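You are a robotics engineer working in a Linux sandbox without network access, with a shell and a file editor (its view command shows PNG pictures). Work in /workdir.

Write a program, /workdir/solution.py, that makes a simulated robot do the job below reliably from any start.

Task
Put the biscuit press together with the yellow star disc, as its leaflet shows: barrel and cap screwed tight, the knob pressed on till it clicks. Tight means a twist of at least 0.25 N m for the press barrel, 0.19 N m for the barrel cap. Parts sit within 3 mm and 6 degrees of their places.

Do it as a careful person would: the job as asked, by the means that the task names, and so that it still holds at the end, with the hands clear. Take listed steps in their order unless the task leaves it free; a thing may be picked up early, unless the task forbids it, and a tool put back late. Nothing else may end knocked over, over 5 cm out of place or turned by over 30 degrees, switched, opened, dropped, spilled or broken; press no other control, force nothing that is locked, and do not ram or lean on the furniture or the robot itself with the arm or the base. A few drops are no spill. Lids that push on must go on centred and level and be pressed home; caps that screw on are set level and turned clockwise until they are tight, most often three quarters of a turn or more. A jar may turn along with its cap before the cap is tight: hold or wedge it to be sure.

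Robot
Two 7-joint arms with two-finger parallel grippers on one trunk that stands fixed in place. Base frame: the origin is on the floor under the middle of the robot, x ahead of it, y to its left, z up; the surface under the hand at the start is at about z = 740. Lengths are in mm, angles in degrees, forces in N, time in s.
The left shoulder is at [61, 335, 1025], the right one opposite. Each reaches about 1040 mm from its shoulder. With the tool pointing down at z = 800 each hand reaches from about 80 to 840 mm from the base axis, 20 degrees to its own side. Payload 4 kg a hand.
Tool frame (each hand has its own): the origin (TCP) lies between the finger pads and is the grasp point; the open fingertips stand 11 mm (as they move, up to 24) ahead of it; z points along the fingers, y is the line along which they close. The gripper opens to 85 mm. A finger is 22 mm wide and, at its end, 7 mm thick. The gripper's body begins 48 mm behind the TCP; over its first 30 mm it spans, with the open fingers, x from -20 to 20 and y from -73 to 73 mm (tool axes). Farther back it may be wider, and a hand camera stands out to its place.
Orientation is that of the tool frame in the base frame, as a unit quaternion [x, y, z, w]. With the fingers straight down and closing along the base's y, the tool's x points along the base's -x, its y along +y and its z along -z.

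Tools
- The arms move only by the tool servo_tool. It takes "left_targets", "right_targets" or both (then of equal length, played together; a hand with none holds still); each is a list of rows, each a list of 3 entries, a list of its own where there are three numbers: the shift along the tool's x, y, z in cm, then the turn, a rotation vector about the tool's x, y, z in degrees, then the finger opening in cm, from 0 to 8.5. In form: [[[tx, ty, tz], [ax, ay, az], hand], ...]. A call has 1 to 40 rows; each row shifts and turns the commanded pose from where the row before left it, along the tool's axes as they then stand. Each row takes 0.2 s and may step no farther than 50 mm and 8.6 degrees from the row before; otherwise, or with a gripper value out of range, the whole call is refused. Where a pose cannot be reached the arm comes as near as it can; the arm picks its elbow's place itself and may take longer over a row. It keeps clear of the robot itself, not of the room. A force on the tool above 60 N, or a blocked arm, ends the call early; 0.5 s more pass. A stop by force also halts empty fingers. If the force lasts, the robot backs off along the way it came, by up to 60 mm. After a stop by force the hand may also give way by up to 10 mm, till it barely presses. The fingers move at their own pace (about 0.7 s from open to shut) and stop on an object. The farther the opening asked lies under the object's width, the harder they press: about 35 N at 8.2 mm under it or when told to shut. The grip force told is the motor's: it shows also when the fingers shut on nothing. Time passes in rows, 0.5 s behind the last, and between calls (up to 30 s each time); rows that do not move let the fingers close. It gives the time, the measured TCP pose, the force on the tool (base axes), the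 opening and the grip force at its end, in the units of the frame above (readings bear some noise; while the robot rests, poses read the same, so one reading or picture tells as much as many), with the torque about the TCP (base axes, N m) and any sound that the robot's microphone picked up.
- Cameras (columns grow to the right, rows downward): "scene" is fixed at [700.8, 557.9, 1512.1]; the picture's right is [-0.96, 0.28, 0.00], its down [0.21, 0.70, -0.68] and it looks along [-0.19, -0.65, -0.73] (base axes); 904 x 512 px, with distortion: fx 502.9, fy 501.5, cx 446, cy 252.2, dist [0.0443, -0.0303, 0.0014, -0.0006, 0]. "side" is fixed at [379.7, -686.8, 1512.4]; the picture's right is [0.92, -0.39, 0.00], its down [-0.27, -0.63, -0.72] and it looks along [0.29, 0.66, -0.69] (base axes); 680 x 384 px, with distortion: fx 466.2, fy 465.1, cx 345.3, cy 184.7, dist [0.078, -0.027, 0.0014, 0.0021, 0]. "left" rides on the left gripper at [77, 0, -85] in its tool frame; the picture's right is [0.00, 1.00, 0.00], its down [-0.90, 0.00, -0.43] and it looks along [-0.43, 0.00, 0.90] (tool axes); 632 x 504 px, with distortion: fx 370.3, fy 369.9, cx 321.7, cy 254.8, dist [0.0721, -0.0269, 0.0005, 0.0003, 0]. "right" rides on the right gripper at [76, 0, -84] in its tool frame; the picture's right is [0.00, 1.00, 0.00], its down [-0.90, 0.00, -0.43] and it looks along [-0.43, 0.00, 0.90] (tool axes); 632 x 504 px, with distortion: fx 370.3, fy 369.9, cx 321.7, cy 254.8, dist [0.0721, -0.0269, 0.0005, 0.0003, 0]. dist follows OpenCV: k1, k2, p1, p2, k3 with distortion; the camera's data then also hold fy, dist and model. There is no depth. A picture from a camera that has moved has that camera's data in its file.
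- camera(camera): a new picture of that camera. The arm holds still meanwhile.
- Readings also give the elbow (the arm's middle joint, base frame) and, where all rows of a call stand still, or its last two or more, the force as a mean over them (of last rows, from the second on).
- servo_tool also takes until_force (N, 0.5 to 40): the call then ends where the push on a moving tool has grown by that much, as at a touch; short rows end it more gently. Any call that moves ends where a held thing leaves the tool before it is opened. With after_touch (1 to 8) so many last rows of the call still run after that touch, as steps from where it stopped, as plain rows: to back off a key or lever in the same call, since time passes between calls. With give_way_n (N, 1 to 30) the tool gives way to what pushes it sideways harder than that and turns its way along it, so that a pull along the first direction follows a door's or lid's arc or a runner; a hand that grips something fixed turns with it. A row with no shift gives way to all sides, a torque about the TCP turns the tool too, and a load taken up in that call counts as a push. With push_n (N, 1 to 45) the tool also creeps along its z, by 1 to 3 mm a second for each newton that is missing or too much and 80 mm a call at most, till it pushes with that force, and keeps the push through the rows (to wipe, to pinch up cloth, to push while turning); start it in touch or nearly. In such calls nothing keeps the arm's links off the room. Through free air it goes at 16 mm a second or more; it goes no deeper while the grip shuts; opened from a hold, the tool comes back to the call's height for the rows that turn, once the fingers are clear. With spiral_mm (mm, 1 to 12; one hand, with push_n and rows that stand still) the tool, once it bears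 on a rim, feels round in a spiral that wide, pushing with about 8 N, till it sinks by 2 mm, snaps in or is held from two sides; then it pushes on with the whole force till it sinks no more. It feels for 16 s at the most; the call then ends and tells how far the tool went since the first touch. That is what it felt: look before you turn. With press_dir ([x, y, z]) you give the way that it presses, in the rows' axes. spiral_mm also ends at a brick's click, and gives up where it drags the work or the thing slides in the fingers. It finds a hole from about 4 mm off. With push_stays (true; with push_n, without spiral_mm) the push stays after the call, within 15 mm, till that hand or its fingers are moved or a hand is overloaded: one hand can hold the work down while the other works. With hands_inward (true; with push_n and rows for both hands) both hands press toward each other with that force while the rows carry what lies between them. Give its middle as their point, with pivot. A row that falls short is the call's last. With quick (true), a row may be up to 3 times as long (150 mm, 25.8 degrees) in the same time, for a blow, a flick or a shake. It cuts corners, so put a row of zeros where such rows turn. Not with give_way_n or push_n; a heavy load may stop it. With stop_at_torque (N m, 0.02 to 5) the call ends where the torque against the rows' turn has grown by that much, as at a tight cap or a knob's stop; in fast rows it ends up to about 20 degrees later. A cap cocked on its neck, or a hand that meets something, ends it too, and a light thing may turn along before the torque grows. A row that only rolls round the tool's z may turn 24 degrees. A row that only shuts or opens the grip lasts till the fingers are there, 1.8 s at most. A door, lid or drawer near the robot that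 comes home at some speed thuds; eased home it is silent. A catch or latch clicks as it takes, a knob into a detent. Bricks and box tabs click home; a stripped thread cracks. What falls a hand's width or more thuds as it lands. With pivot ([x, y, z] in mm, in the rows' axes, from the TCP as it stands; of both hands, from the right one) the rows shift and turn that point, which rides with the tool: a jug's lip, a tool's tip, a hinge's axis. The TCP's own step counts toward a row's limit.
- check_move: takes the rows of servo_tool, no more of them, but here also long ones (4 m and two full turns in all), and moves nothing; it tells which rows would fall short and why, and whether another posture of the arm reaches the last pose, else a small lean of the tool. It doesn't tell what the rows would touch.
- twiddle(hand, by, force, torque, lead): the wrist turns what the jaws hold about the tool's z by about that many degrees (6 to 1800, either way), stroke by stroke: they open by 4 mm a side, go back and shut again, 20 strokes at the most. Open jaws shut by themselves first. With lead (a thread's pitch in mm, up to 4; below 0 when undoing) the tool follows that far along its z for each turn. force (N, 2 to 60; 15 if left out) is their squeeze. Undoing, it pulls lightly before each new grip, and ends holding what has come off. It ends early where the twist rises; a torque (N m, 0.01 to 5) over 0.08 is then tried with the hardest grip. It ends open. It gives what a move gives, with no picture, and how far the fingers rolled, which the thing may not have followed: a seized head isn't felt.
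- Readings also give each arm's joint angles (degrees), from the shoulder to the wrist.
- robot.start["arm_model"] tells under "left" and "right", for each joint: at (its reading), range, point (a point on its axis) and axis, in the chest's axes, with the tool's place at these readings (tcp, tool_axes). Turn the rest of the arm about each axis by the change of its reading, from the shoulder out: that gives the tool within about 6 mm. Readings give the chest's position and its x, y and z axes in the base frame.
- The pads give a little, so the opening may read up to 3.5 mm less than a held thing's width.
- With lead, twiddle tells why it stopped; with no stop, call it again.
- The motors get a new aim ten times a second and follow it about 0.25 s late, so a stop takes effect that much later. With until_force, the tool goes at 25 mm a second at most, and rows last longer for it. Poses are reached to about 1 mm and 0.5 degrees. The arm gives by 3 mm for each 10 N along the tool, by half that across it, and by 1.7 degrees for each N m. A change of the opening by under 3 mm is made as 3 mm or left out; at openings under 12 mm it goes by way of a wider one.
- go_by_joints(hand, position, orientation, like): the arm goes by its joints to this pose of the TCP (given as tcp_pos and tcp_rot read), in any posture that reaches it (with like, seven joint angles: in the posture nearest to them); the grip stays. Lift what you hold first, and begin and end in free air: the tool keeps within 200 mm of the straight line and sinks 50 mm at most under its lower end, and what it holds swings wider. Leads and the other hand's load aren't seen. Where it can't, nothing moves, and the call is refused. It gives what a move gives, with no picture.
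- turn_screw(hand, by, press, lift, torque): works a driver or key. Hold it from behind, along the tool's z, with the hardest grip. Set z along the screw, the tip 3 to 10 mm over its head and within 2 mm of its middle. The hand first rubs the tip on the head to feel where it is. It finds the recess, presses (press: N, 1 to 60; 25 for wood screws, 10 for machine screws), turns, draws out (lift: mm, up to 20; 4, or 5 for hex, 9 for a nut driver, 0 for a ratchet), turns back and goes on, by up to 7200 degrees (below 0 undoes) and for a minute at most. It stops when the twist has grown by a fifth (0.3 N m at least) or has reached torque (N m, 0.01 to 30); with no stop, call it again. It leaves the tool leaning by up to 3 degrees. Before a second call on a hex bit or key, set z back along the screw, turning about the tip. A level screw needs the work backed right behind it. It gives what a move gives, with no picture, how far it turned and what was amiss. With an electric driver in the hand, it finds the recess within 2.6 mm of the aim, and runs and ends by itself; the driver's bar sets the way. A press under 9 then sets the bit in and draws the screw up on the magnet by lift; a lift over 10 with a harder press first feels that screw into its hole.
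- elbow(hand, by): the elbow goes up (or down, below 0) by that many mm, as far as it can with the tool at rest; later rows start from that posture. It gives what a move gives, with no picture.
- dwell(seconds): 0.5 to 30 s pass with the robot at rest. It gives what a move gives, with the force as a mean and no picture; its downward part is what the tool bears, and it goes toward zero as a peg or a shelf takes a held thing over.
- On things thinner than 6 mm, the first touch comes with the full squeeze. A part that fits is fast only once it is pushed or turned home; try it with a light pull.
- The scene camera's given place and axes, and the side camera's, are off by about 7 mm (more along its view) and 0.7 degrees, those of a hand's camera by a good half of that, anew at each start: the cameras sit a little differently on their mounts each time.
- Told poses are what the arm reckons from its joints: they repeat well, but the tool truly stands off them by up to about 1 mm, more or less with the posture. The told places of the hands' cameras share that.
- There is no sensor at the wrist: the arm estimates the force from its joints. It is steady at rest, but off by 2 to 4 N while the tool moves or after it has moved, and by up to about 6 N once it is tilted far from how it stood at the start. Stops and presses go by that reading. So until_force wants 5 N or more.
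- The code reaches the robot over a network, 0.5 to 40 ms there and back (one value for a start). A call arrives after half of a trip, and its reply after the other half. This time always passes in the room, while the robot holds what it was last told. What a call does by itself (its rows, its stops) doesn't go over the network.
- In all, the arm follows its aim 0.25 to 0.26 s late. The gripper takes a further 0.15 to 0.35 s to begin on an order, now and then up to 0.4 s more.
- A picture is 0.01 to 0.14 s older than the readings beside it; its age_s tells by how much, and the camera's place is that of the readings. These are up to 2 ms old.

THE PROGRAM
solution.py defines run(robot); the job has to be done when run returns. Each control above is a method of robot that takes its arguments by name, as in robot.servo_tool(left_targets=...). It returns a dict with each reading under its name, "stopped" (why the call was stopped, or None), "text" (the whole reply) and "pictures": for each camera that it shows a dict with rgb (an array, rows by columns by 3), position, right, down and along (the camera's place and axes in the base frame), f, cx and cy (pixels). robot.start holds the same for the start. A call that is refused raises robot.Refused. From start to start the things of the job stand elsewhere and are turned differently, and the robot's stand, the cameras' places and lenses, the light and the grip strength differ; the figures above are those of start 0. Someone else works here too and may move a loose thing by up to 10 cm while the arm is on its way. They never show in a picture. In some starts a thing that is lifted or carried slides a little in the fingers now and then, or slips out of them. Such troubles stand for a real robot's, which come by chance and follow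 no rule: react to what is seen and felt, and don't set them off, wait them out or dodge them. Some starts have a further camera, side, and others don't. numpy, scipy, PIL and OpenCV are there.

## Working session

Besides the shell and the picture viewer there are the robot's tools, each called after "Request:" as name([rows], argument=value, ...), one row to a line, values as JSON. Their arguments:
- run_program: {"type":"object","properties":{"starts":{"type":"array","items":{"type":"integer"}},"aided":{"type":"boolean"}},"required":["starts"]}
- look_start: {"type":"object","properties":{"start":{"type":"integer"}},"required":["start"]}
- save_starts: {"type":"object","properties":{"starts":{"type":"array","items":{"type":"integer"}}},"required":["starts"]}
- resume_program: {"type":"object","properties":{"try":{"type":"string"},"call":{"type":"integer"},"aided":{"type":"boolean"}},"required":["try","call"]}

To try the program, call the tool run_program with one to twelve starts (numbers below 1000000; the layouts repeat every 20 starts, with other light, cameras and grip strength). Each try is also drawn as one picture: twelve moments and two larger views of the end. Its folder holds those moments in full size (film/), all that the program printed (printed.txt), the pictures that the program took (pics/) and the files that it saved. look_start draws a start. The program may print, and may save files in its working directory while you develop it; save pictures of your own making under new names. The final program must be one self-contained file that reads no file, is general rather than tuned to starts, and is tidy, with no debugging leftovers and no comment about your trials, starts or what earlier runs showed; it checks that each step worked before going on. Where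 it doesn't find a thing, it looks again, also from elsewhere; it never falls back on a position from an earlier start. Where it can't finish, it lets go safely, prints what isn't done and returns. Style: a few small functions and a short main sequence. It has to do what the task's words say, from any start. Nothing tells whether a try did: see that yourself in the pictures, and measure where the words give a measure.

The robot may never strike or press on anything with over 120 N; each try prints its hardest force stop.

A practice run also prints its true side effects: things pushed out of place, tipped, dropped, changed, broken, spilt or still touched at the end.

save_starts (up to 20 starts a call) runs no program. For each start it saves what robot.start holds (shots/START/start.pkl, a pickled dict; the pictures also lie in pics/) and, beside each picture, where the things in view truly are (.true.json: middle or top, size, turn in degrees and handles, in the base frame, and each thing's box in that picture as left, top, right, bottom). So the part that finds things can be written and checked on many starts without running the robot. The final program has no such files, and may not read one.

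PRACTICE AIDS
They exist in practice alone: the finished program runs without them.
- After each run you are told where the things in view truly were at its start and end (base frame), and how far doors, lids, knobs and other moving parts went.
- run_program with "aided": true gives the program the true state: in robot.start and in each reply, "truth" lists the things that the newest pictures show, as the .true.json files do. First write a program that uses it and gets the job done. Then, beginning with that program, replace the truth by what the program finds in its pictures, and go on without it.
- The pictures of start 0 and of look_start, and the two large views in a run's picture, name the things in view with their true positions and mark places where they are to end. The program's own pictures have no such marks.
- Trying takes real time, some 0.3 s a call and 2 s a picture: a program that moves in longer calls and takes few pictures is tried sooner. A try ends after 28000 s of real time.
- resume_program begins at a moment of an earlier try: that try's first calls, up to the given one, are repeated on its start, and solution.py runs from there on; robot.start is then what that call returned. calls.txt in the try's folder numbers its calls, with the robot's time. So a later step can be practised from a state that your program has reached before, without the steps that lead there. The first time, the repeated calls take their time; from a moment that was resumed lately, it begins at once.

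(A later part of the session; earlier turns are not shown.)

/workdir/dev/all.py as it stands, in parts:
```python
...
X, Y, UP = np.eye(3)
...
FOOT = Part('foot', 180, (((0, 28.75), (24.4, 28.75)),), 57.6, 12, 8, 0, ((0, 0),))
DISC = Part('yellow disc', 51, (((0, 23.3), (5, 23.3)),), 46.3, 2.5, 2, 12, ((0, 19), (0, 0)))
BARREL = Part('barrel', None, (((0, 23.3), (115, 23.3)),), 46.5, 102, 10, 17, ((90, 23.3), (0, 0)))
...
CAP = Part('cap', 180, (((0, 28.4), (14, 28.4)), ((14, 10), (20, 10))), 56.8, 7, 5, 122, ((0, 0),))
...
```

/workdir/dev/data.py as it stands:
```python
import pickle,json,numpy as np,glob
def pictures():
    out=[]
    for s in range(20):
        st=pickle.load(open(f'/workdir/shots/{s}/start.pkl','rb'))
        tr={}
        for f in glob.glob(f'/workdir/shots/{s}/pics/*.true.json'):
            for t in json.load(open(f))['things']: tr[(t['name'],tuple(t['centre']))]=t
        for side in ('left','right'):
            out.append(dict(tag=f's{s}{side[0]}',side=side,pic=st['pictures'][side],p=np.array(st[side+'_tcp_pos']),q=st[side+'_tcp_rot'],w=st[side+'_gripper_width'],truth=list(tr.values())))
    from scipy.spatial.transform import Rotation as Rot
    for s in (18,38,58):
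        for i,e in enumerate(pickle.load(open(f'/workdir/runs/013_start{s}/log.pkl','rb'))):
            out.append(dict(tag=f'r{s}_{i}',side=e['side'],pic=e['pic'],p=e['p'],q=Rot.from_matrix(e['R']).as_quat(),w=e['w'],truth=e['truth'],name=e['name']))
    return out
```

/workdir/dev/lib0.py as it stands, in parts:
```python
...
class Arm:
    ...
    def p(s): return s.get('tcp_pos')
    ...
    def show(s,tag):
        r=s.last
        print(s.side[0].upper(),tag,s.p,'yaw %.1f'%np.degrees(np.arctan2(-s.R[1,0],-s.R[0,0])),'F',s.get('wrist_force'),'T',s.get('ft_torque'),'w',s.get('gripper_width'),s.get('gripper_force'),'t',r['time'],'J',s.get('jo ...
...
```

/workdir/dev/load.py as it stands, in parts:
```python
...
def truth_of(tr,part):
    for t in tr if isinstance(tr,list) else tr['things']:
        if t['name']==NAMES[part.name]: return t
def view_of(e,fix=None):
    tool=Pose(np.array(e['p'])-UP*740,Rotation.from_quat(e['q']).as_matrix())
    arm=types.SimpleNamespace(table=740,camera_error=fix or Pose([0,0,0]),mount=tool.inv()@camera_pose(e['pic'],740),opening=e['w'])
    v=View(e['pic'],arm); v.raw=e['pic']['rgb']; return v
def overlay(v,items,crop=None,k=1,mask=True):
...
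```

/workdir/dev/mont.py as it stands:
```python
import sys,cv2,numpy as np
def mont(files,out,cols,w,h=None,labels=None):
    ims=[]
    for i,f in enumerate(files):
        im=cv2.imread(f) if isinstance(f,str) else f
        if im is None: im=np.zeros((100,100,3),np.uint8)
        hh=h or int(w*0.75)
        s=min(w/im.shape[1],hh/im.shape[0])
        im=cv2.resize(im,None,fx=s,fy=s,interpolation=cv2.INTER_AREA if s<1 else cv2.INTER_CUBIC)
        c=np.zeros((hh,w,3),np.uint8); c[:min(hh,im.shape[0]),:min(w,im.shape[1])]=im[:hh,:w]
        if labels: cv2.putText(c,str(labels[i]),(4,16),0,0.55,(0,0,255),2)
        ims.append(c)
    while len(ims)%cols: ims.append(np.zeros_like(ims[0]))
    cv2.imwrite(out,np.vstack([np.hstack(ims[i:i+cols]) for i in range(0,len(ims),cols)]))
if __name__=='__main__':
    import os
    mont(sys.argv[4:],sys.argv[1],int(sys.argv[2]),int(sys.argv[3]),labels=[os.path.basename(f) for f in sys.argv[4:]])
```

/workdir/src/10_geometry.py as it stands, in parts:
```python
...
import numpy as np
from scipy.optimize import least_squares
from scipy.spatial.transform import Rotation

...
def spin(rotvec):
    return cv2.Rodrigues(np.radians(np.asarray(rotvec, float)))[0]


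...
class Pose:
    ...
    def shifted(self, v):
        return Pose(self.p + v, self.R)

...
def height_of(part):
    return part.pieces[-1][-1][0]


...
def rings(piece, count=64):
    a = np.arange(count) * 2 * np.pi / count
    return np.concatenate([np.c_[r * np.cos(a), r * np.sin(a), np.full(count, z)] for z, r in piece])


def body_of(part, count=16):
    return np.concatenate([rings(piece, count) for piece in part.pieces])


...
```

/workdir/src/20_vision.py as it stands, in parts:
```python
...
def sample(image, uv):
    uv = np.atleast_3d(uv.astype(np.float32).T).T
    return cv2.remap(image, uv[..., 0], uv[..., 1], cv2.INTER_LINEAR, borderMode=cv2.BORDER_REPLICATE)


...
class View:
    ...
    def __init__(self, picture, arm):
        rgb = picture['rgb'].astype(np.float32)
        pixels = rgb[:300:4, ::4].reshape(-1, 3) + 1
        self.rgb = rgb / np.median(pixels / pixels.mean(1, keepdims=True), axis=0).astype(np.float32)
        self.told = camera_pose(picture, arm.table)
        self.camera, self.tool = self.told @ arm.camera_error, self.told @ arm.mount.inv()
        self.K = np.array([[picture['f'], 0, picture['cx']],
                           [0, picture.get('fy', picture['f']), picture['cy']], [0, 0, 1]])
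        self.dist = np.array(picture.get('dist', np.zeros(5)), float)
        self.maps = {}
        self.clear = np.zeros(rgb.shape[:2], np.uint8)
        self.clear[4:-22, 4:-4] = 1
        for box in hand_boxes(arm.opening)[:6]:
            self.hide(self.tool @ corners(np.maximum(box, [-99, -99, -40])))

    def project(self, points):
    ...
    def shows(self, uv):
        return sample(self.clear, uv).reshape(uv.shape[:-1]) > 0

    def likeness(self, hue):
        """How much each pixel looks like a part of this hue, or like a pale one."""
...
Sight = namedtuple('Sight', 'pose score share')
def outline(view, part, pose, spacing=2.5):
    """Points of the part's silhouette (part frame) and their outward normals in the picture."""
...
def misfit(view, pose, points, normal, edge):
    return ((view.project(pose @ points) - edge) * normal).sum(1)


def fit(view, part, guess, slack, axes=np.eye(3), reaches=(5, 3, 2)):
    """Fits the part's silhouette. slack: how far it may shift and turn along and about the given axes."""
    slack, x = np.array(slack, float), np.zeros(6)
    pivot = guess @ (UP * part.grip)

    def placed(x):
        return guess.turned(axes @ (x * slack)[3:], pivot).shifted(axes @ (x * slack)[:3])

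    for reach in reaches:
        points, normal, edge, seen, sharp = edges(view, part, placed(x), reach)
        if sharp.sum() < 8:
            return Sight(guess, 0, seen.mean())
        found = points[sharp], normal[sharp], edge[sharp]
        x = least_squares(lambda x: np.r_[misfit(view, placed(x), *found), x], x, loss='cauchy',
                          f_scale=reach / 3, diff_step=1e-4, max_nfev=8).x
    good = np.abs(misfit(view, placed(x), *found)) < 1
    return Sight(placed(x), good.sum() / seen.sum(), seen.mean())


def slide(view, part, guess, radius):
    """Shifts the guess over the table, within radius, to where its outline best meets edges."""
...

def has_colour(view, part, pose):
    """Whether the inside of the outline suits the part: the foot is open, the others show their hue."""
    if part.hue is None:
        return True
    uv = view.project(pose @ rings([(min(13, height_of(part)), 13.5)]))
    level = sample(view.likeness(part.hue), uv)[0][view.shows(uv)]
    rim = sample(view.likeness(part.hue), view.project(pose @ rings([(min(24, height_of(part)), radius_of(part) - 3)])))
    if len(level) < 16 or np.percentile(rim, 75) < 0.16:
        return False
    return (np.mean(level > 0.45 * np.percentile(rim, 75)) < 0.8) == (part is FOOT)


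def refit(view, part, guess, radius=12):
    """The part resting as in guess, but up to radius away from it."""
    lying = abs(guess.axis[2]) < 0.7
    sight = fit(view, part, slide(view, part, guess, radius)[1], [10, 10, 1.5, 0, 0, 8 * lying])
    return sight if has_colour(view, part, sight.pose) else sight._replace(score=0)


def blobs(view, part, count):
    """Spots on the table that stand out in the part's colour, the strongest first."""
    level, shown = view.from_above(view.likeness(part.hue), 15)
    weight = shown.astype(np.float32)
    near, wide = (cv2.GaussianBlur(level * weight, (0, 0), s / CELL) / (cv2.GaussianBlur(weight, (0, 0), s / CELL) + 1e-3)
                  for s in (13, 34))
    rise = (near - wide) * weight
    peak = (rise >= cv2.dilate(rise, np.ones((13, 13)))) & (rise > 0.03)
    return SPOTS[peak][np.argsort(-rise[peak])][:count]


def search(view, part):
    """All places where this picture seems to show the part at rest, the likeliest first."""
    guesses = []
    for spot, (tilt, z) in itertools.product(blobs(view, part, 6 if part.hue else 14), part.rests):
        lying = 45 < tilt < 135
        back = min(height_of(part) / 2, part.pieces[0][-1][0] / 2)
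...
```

View /workdir/dev/m1.png

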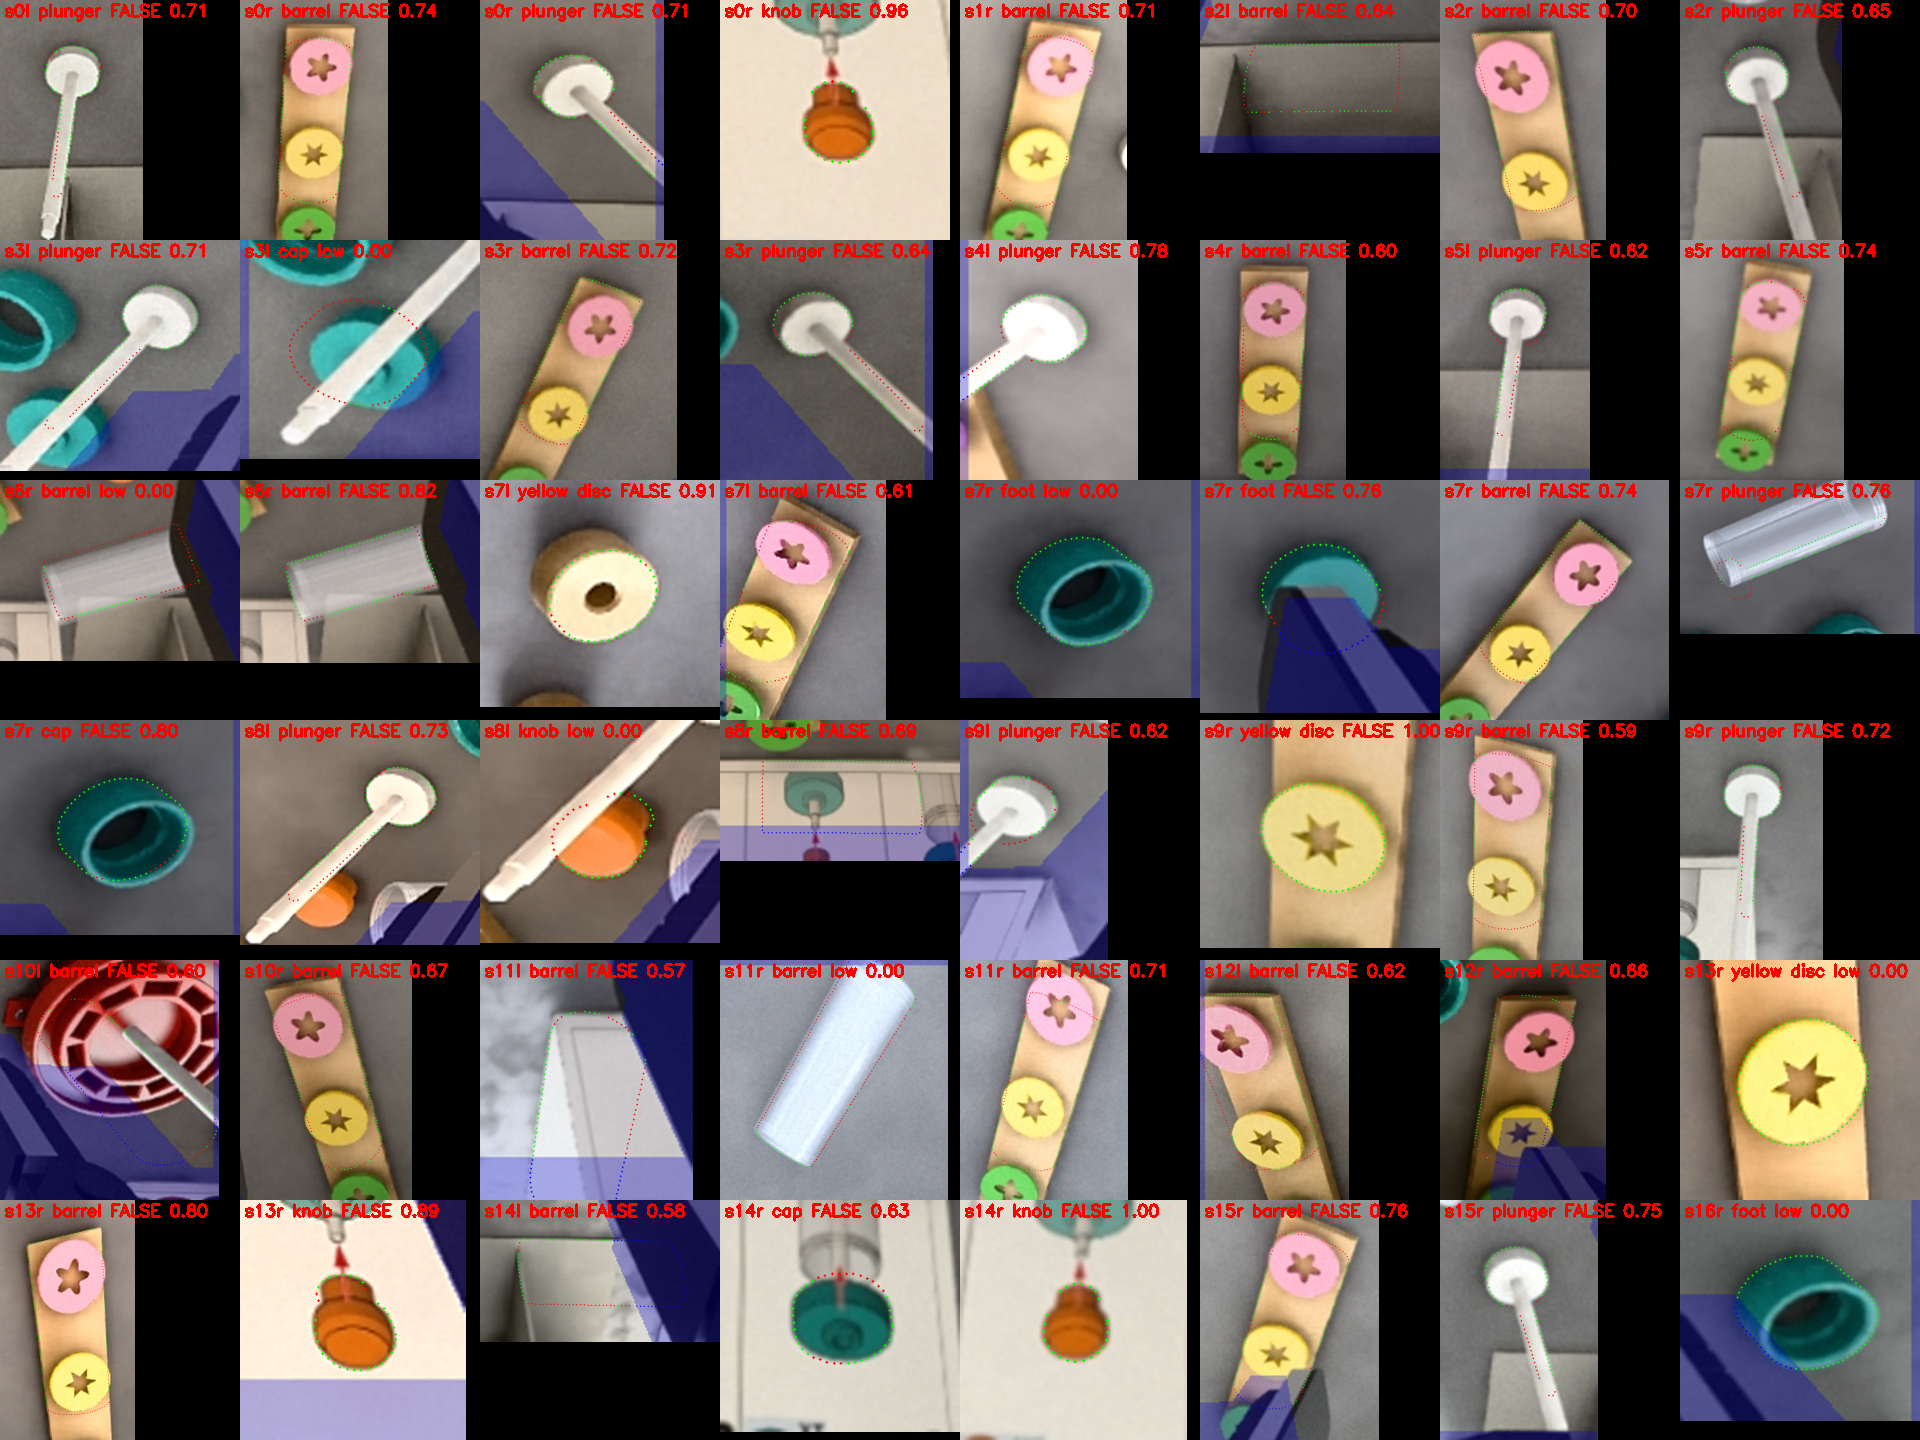

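```bash
cd /workdir; python3 - <<'E'
import re
s=open('src/20_vision.py').read()
a=s.index('def has_colour'); b=s.index('def blobs')
s=s[:a]+'''def has_colour(view, part, pose):
    """Whether the inside of the outline suits the part: its hue or none, and open only in the foot."""
    points, normal = outline(view, part, pose)
    within = view.project(pose @ points) - 2.5 * normal
    within = within[view.shows(within)]
    if len(within) < 10:
        return False
    if part.hue is None:
        rgb = sample(view.rgb, within)[0]
        return np.percentile(np.ptp(rgb, axis=1) / (rgb.max(1) + 25), 60) < 0.2
    if np.median(sample(view.likeness(part.hue), within)) < 0.22:
        return False
    if part not in (FOOT, CAP):
        return True
    inner, rim = (view.project(pose @ rings([ring])) for ring in ((13, 15), (part.pieces[0][1][0], 26.5)))
    inner, rim = (np.ptp(sample(view.rgb, uv)[0], axis=1)[view.shows(uv)] for uv in (inner, rim))
    return min(len(inner), len(rim)) > 20 and (np.mean(inner < 0.5 * np.percentile(rim, 60)) > 0.25) == (part is FOOT)


def in_view(view, part, pose):
    """The share of the part that the picture would show."""
    return view.shows(view.project(pose @ body_of(part))).mean()


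def refit(view, part, guess, radius=12):
    """The part resting as in guess, but up to radius away from it."""
    if in_view(view, part, guess) < 0.3:
        return Sight(guess, 0, 0)
    lying = abs(guess.axis[2]) < 0.7
    sight = fit(view, part, slide(view, part, guess, radius)[1], [10, 10, view.doubt, 0, 0, 8 * lying])
    level = sight.pose.shifted(UP * (guess.p[2] - sight.pose.p[2]))
    return Sight(level, sight.score * has_colour(view, part, sight.pose), sight.share)


'''+s[b:]
s=s.replace("        self.maps = {}\n","        self.doubt, self.maps = arm.camera_doubt, {}\n")
open('src/20_vision.py','w').write(s)
s=open('dev/load.py').read()
s=s.replace("opening=e['w'])","opening=e['w'],camera_doubt=0 if fix else 3)")
open('dev/load.py','w').write(s)
E
cd dev && python3 t3.py
```

```text
107.21623063087463
foot true [0.   0.98 0.99 0.99 1.   1.   1.   1.   1.   1.   1.   1.   1.   1.   1.   1.   1.   1.   1.   1.   1.   1.   1.   1.   1.   1.   1.   1.  ] 
   false [0.   0.   0.   0.   0.   0.   0.   0.28]
yellow disc true [0.   0.88 0.89 0.93 0.93 0.96 0.96 0.98 1.   1.   1.   1.   1.   1.   1.   1.   1.   1.   1.   1.   1.   1.  ] 
   false [0.   0.   0.   0.   0.   0.73 0.75 1.  ]
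barrel true [0.   0.   0.65 0.78 0.83 0.89 0.92 0.95 0.97 0.97 0.97 0.98 0.98 0.98 0.98 0.98 0.99 0.99 1.   1.   1.   1.  ] 
   false [0.6  0.6  0.62 0.62 0.64 0.64 0.81 0.82]
plunger true [0.6  0.84 0.88 0.91 0.91 0.91 0.93 0.93 0.94 0.94 0.97 0.97 0.97 0.98 0.98 0.98 0.99] 
   false [0.72 0.72 0.73 0.74 0.77 0.77 0.78 0.91]
cap true [0.   0.98 0.98 0.98 0.98 0.99 1.   1.   1.   1.   1.   1.   1.   1.   1.   1.   1.   1.   1.   1.   1.   1.   1.   1.   1.  ] 
   false [0.28 0.3  0.31 0.32 0.46 0.52 0.63 0.9 ]
knob true [0.67 0.98 1.   1.   1.   1.   1.   1.   1.   1.   1.   1.   1.   1.   1.   1.   1.   1.   1.   1.   1.   1.   1.   1.  ] 
   false [0.7  0.71 0.76 0.89 0.96 0.96 0.97 1.  ]
```

View /workdir/dev/m1.png

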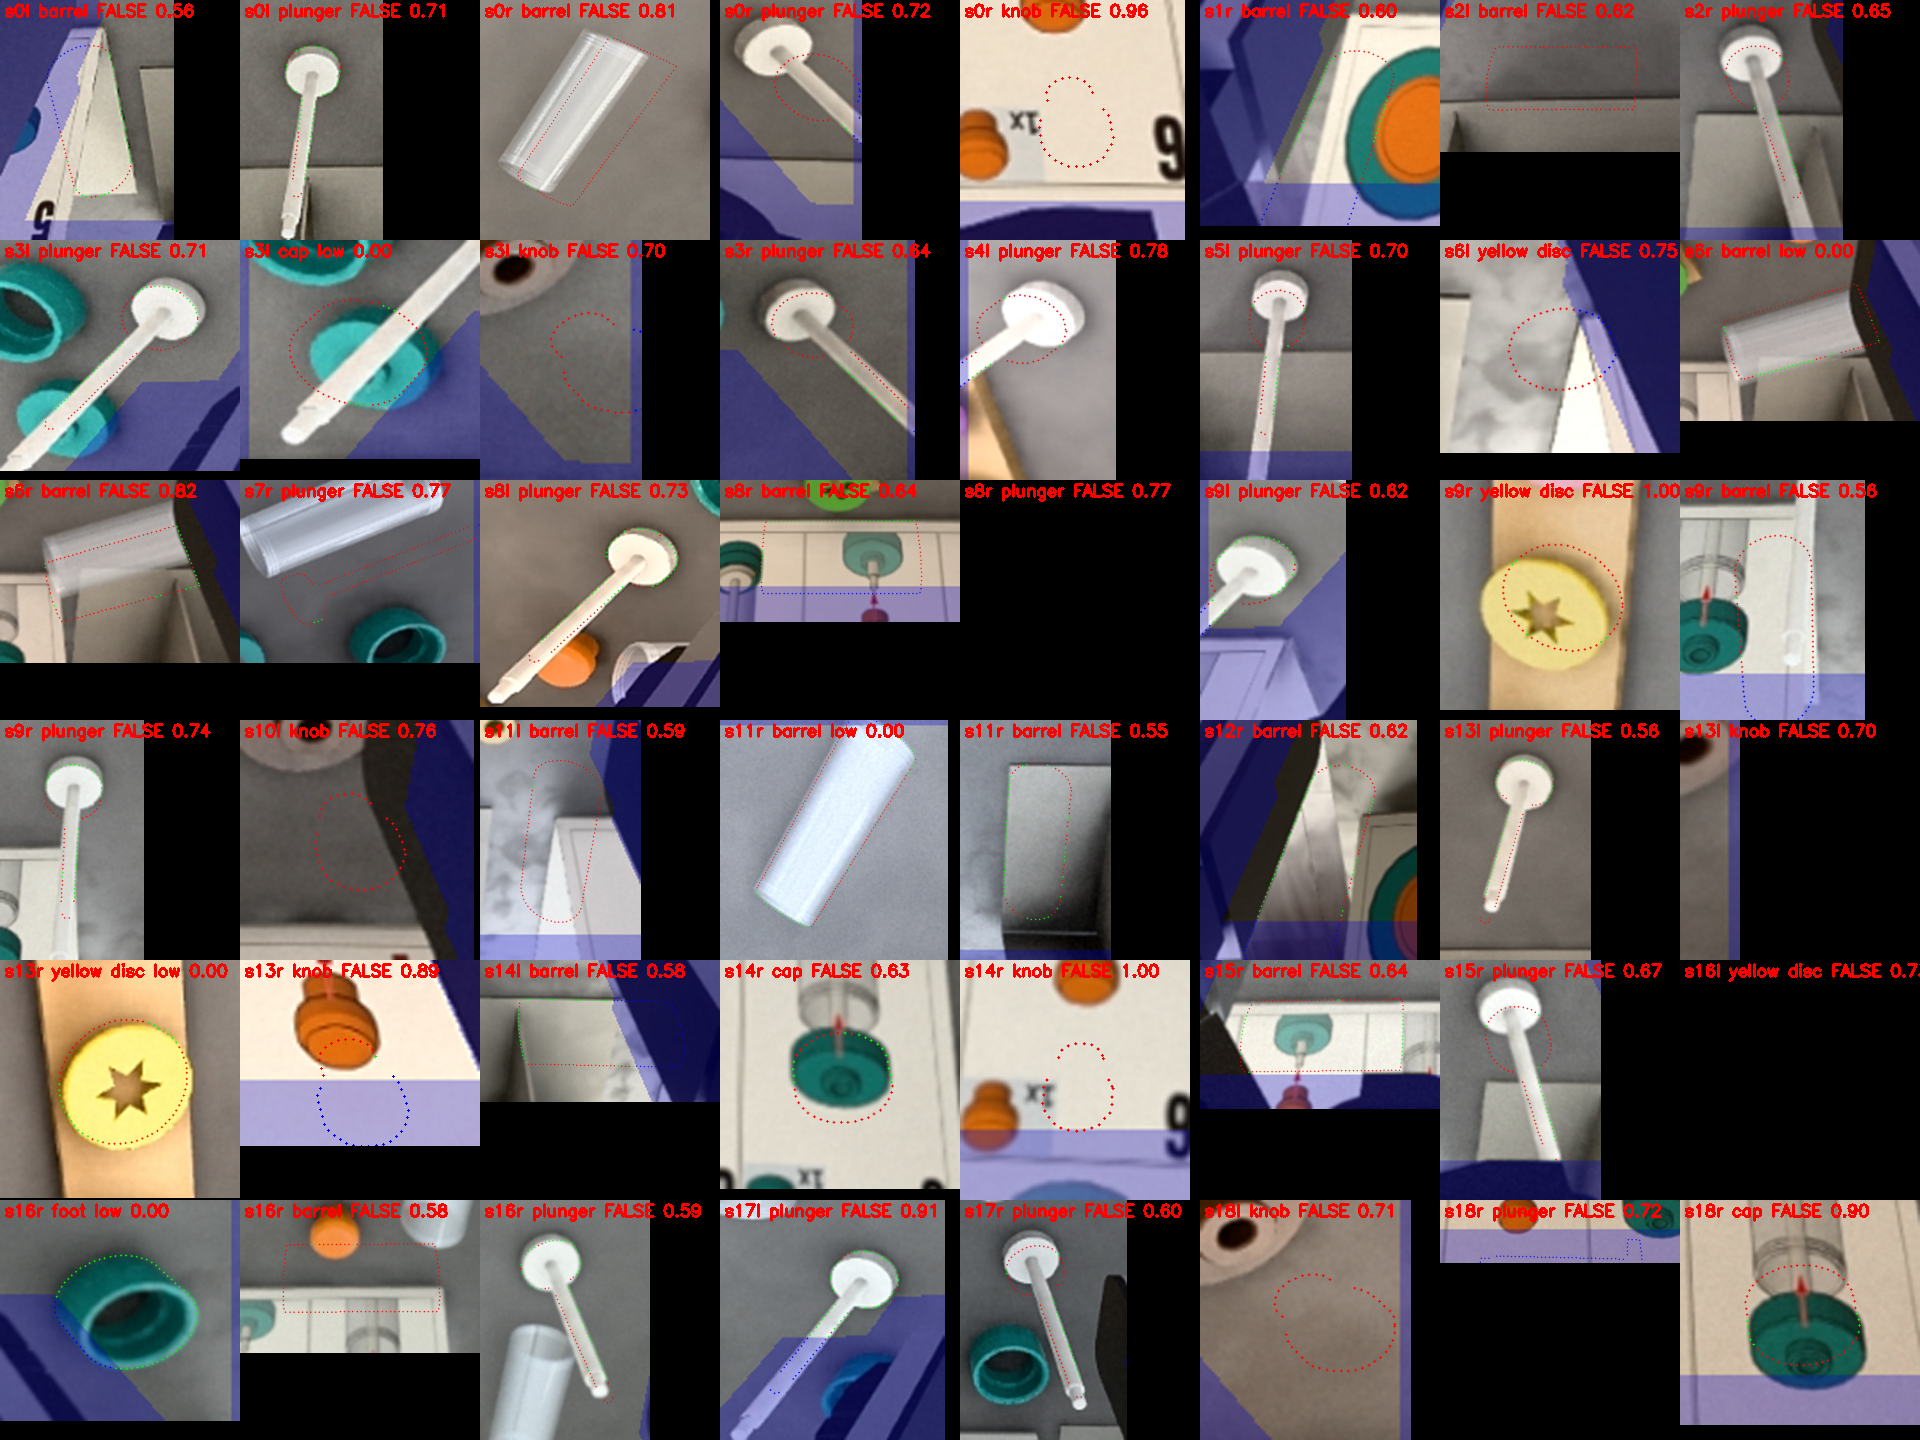

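```bash
cd /workdir; python3 - <<'E'
s=open('src/20_vision.py').read()
s=s.replace('''def fit(view''','''def solve(residuals, x, scale, rounds=3):
    """Robust least squares. x counts in standard deviations: it is drawn to zero and kept within 2.5."""
    for _ in range(rounds):
        r = residuals(x)
        J = np.stack([(residuals(x + step) - r) / 0.01 for step in 0.01 * np.eye(len(x))], 1)
        weighted = J.T / (1 + (r / scale) ** 2)
        x = (x - np.linalg.solve(weighted @ J + np.eye(len(x)), weighted @ r + x)).clip(-2.5, 2.5)
    return x


def fit(view''')
s=s.replace('''        x = least_squares(lambda x: np.r_[misfit(view, placed(x), *found), x], x, loss='cauchy',
                          f_scale=reach / 3, diff_step=1e-4, max_nfev=8).x
''','''        x = solve(lambda x: misfit(view, placed(x), *found), x, reach / 3)
''')
open('src/20_vision.py','w').write(s)
s=open('src/10_geometry.py').read()
s=s.replace("from scipy.optimize import least_squares\n","")
open('src/10_geometry.py','w').write(s)
E
cd dev && python3 t3.py
```

```text
80.13713049888611
foot true [0.   0.51 0.98 0.98 0.99 0.99 1.   1.   1.   1.   1.   1.   1.   1.   1.   1.   1.   1.   1.   1.   1.   1.   1.   1.   1.   1.   1.   1.  ] 
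   false [0.   0.   0.   0.   0.   0.   0.   0.25]
yellow disc true [0.   0.86 0.88 0.93 0.94 0.98 0.98 1.   1.   1.   1.   1.   1.   1.   1.   1.   1.   1.   1.   1.   1.   1.  ] 
   false [0.   0.   0.   0.62 0.63 0.69 0.96 1.  ]
barrel true [0.   0.47 0.58 0.61 0.69 0.78 0.8  0.8  0.9  0.92 0.94 0.96 0.98 0.98 0.99 0.99 0.99 1.   1.   1.   1.   1.  ] 
   false [0.55 0.57 0.57 0.58 0.6  0.61 0.65 0.69]
plunger true [0.62 0.66 0.84 0.86 0.89 0.91 0.91 0.93 0.93 0.93 0.94 0.94 0.95 0.97 0.97 0.98 0.99] 
   false [0.65 0.67 0.68 0.69 0.74 0.75 0.75 0.92]
cap true [0.   0.3  0.46 0.64 0.9  0.97 0.97 0.97 0.98 0.98 0.98 0.98 0.99 0.99 1.   1.   1.   1.   1.   1.   1.   1.   1.   1.   1.  ] 
   false [0.3  0.3  0.31 0.32 0.45 0.48 0.57 0.67]
knob true [0.69 0.98 1.   1.   1.   1.   1.   1.   1.   1.   1.   1.   1.   1.   1.   1.   1.   1.   1.   1.   1.   1.   1.   1.  ] 
   false [0.34 0.41 0.42 0.42 0.47 0.49 0.52 0.76]
```

View /workdir/dev/m1.png

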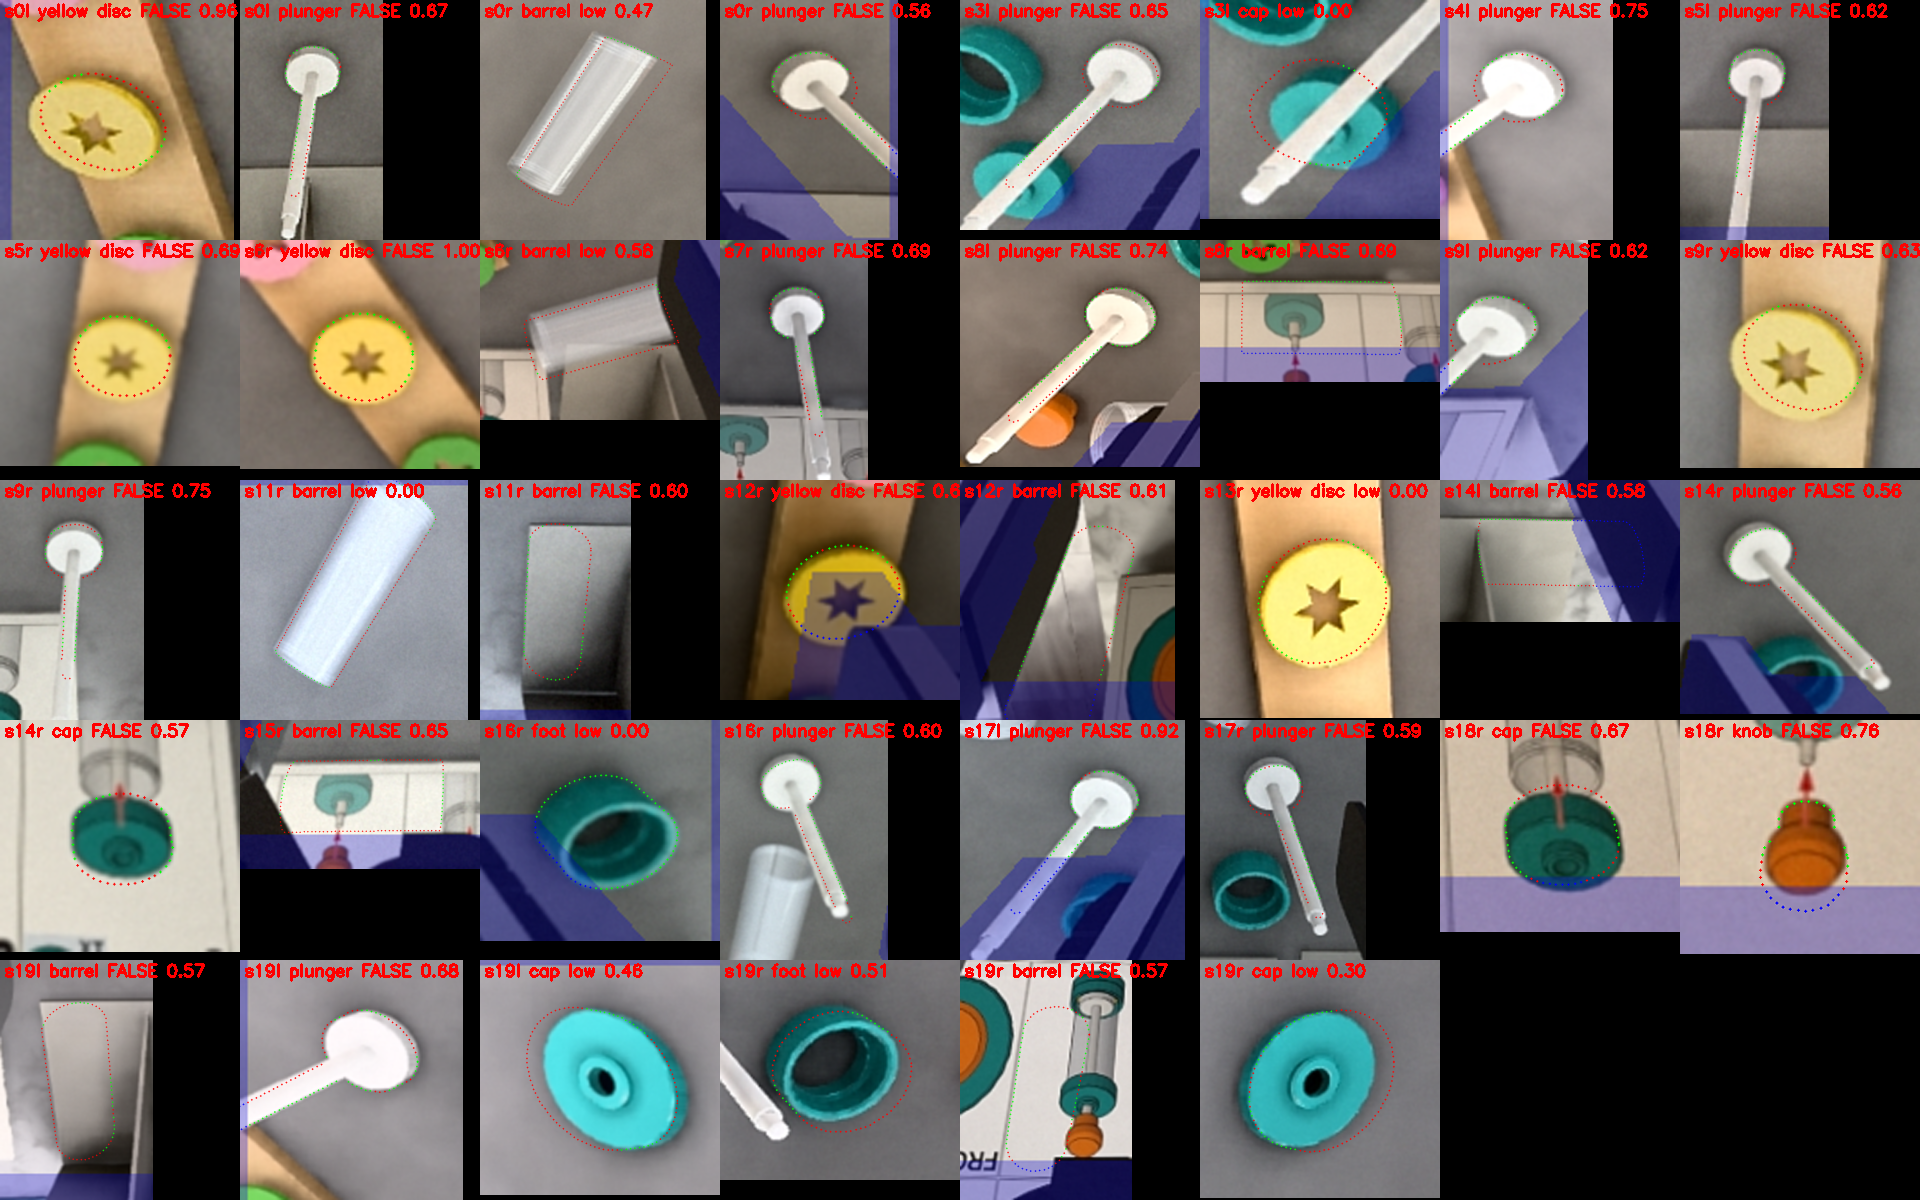

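```bash
cd /workdir/dev; cat > t4.py <<'E'
from load import *
from data import pictures
import mont
P={e['tag']:e for e in pictures()[:40]}
ims=[]
for tag,part in (('s19r',CAP),('s19l',CAP),('s0r',BARREL),('s11r',BARREL),('s13r',DISC),('s19r',FOOT)):
    e=P[tag]; v=view_of(e); t=truth_of(e['truth'],part)
    c=np.array(t['centre'])-UP*740
    R=spin(UP*t['yaw'])@spin(Y*t['tilt']); tp=Pose(c-R[:,2]*height_of(part)/2,R)
    print(tag,v.dist,v.project(c),tp.p,blobs(v,part,14)[:,:2].tolist())
    st,g=slide(v,part,tp,15); f=fit(v,part,g,[10,10,3,0,0,8*(part is BARREL)]); print('  slide',st,g.p,'fit',f.pose.p,f.score,has_colour(v,part,f.pose))
    print('  search',[(s.pose.p,round(s.score,2)) for s in search(v,part)])
    ims+=[overlay(v,[(part,tp)],25,3),overlay(v,[(part,g)],25,3),overlay(v,[(part,f.pose)],25,3)]
mont.mont(ims,'m1.png',6,300,300)
E
python3 t4.py
```

```text
s19r [ 0.07 -0.03  0.    0.    0.  ] [508.29  85.07] [434. -52.   0.] [[436, -60], [856, -64], [588, -12], [788, -356], [876, -284], [876, -364], [776, -272], [776, -176]]
  slide 0.9706849603171985 [437.02 -58.13   0.  ] fit [437.4 -51.8  -7.5] 0.30434782608695654 True
  search [(array([865.54, -57.82,   0.  ]), np.float64(0.45)), (array([437.44, -51.8 ,   0.  ]), np.float64(0.3)), (array([578.41, -24.75,   0.  ]), np.float64(0.0)), (array([ 883.72, -291.35,    0.  ]), np.float64(0.0))]
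s19l [ 0.07 -0.03  0.    0.    0.  ] [71.98 56.1 ] [434. -52.   0.] [[444, -40], [600, -28], [796, -180]]
  slide 0.9730469943672341 [442.29 -46.7    0.  ] fit [442.44 -52.92  -7.5 ] 0.52 True
  search [(array([442.41, -52.93,   0.  ]), np.float64(0.46)), (array([587.62, -12.09,   0.  ]), np.float64(0.0))]
s0r [ 0.07 -0.03  0.    0.    0.  ] [499.24 200.83] [ 555.93 -124.47   23.  ] [[876, -372], [876, -492], [752, -448], [876, -68], [760, -364], [680, 52], [752, -264], [752, -160], [540, -112], [816, -152], [476, -84], [876, -272], [876, -220], [564, -224]]
  slide 0.8042063511202142 [ 553.94 -128.56   23.  ] fit [ 557.12 -125.58   15.5 ] 0.22137404580152673 True
  search [(array([ 559.86, -119.14,   23.3 ]), np.float64(0.47)), (array([ 742.68, -352.27,   23.3 ]), np.float64(0.31)), (array([ 558.13, -123.36,   23.3 ]), np.float64(0.25)), (array([ 526.42, -229.65,   23.3 ]), np.float64(0.0))]
s11r [ 0.07 -0.03  0.    0.    0.  ] [369.03  82.4 ] [ 390.71 -108.39   23.  ] [[792, -516], [876, -216], [876, -320], [676, 16], [472, -156], [608, 8], [808, -100], [700, -44], [580, -56], [468, -280], [848, -16], [804, 168], [556, -316], [800, -32]]
  slide 0.7648166271525239 [ 389.22 -110.14   23.  ] fit [ 389.71 -109.59   22.7 ] 0.7549668874172185 True
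  search [(array([ 793.36, -110.68,   23.3 ]), np.float64(0.6)), (array([796.4 , -38.91,  23.3 ]), np.float64(0.52)), (array([821.24, -28.03,   0.  ]), np.float64(0.45)), (array([ 554.02, -317.65,   23.3 ]), np.float64(0.0))]
s13r [ 0.07 -0.03  0.    0.    0.  ] [421.64 185.33] [ 531.  -261.    18.5] [[532, -268]]
  slide 0.4731730225980897 [ 534.19 -263.74   18.5 ] fit [ 533.03 -262.89   24.94] 0.9722222222222222 False
  search [(array([ 532.94, -262.98,   19.  ]), np.float64(0.0)), (array([ 538.5 , -258.94,    0.  ]), np.float64(0.0))]
s19r [ 0.07 -0.03  0.    0.    0.  ] [511.95 242.05] [582.  -16.   -0.2] [[436, -60], [856, -64], [588, -12], [788, -356], [876, -284], [876, -364], [776, -272], [776, -176]]
  slide 0.9863643506651449 [577.91 -24.18  -0.2 ] fit [583.1  -19.24  -7.7 ] 0.5189873417721519 True
  search [(array([583.04, -19.33,  -0.  ]), np.float64(0.51)), (array([437.73, -53.79,  -0.  ]), np.float64(0.0)), (array([842.47, -61.36,  -0.  ]), np.float64(0.0)), (array([ 868.64, -290.4 ,   -0.  ]), np.float64(0.0))]
```

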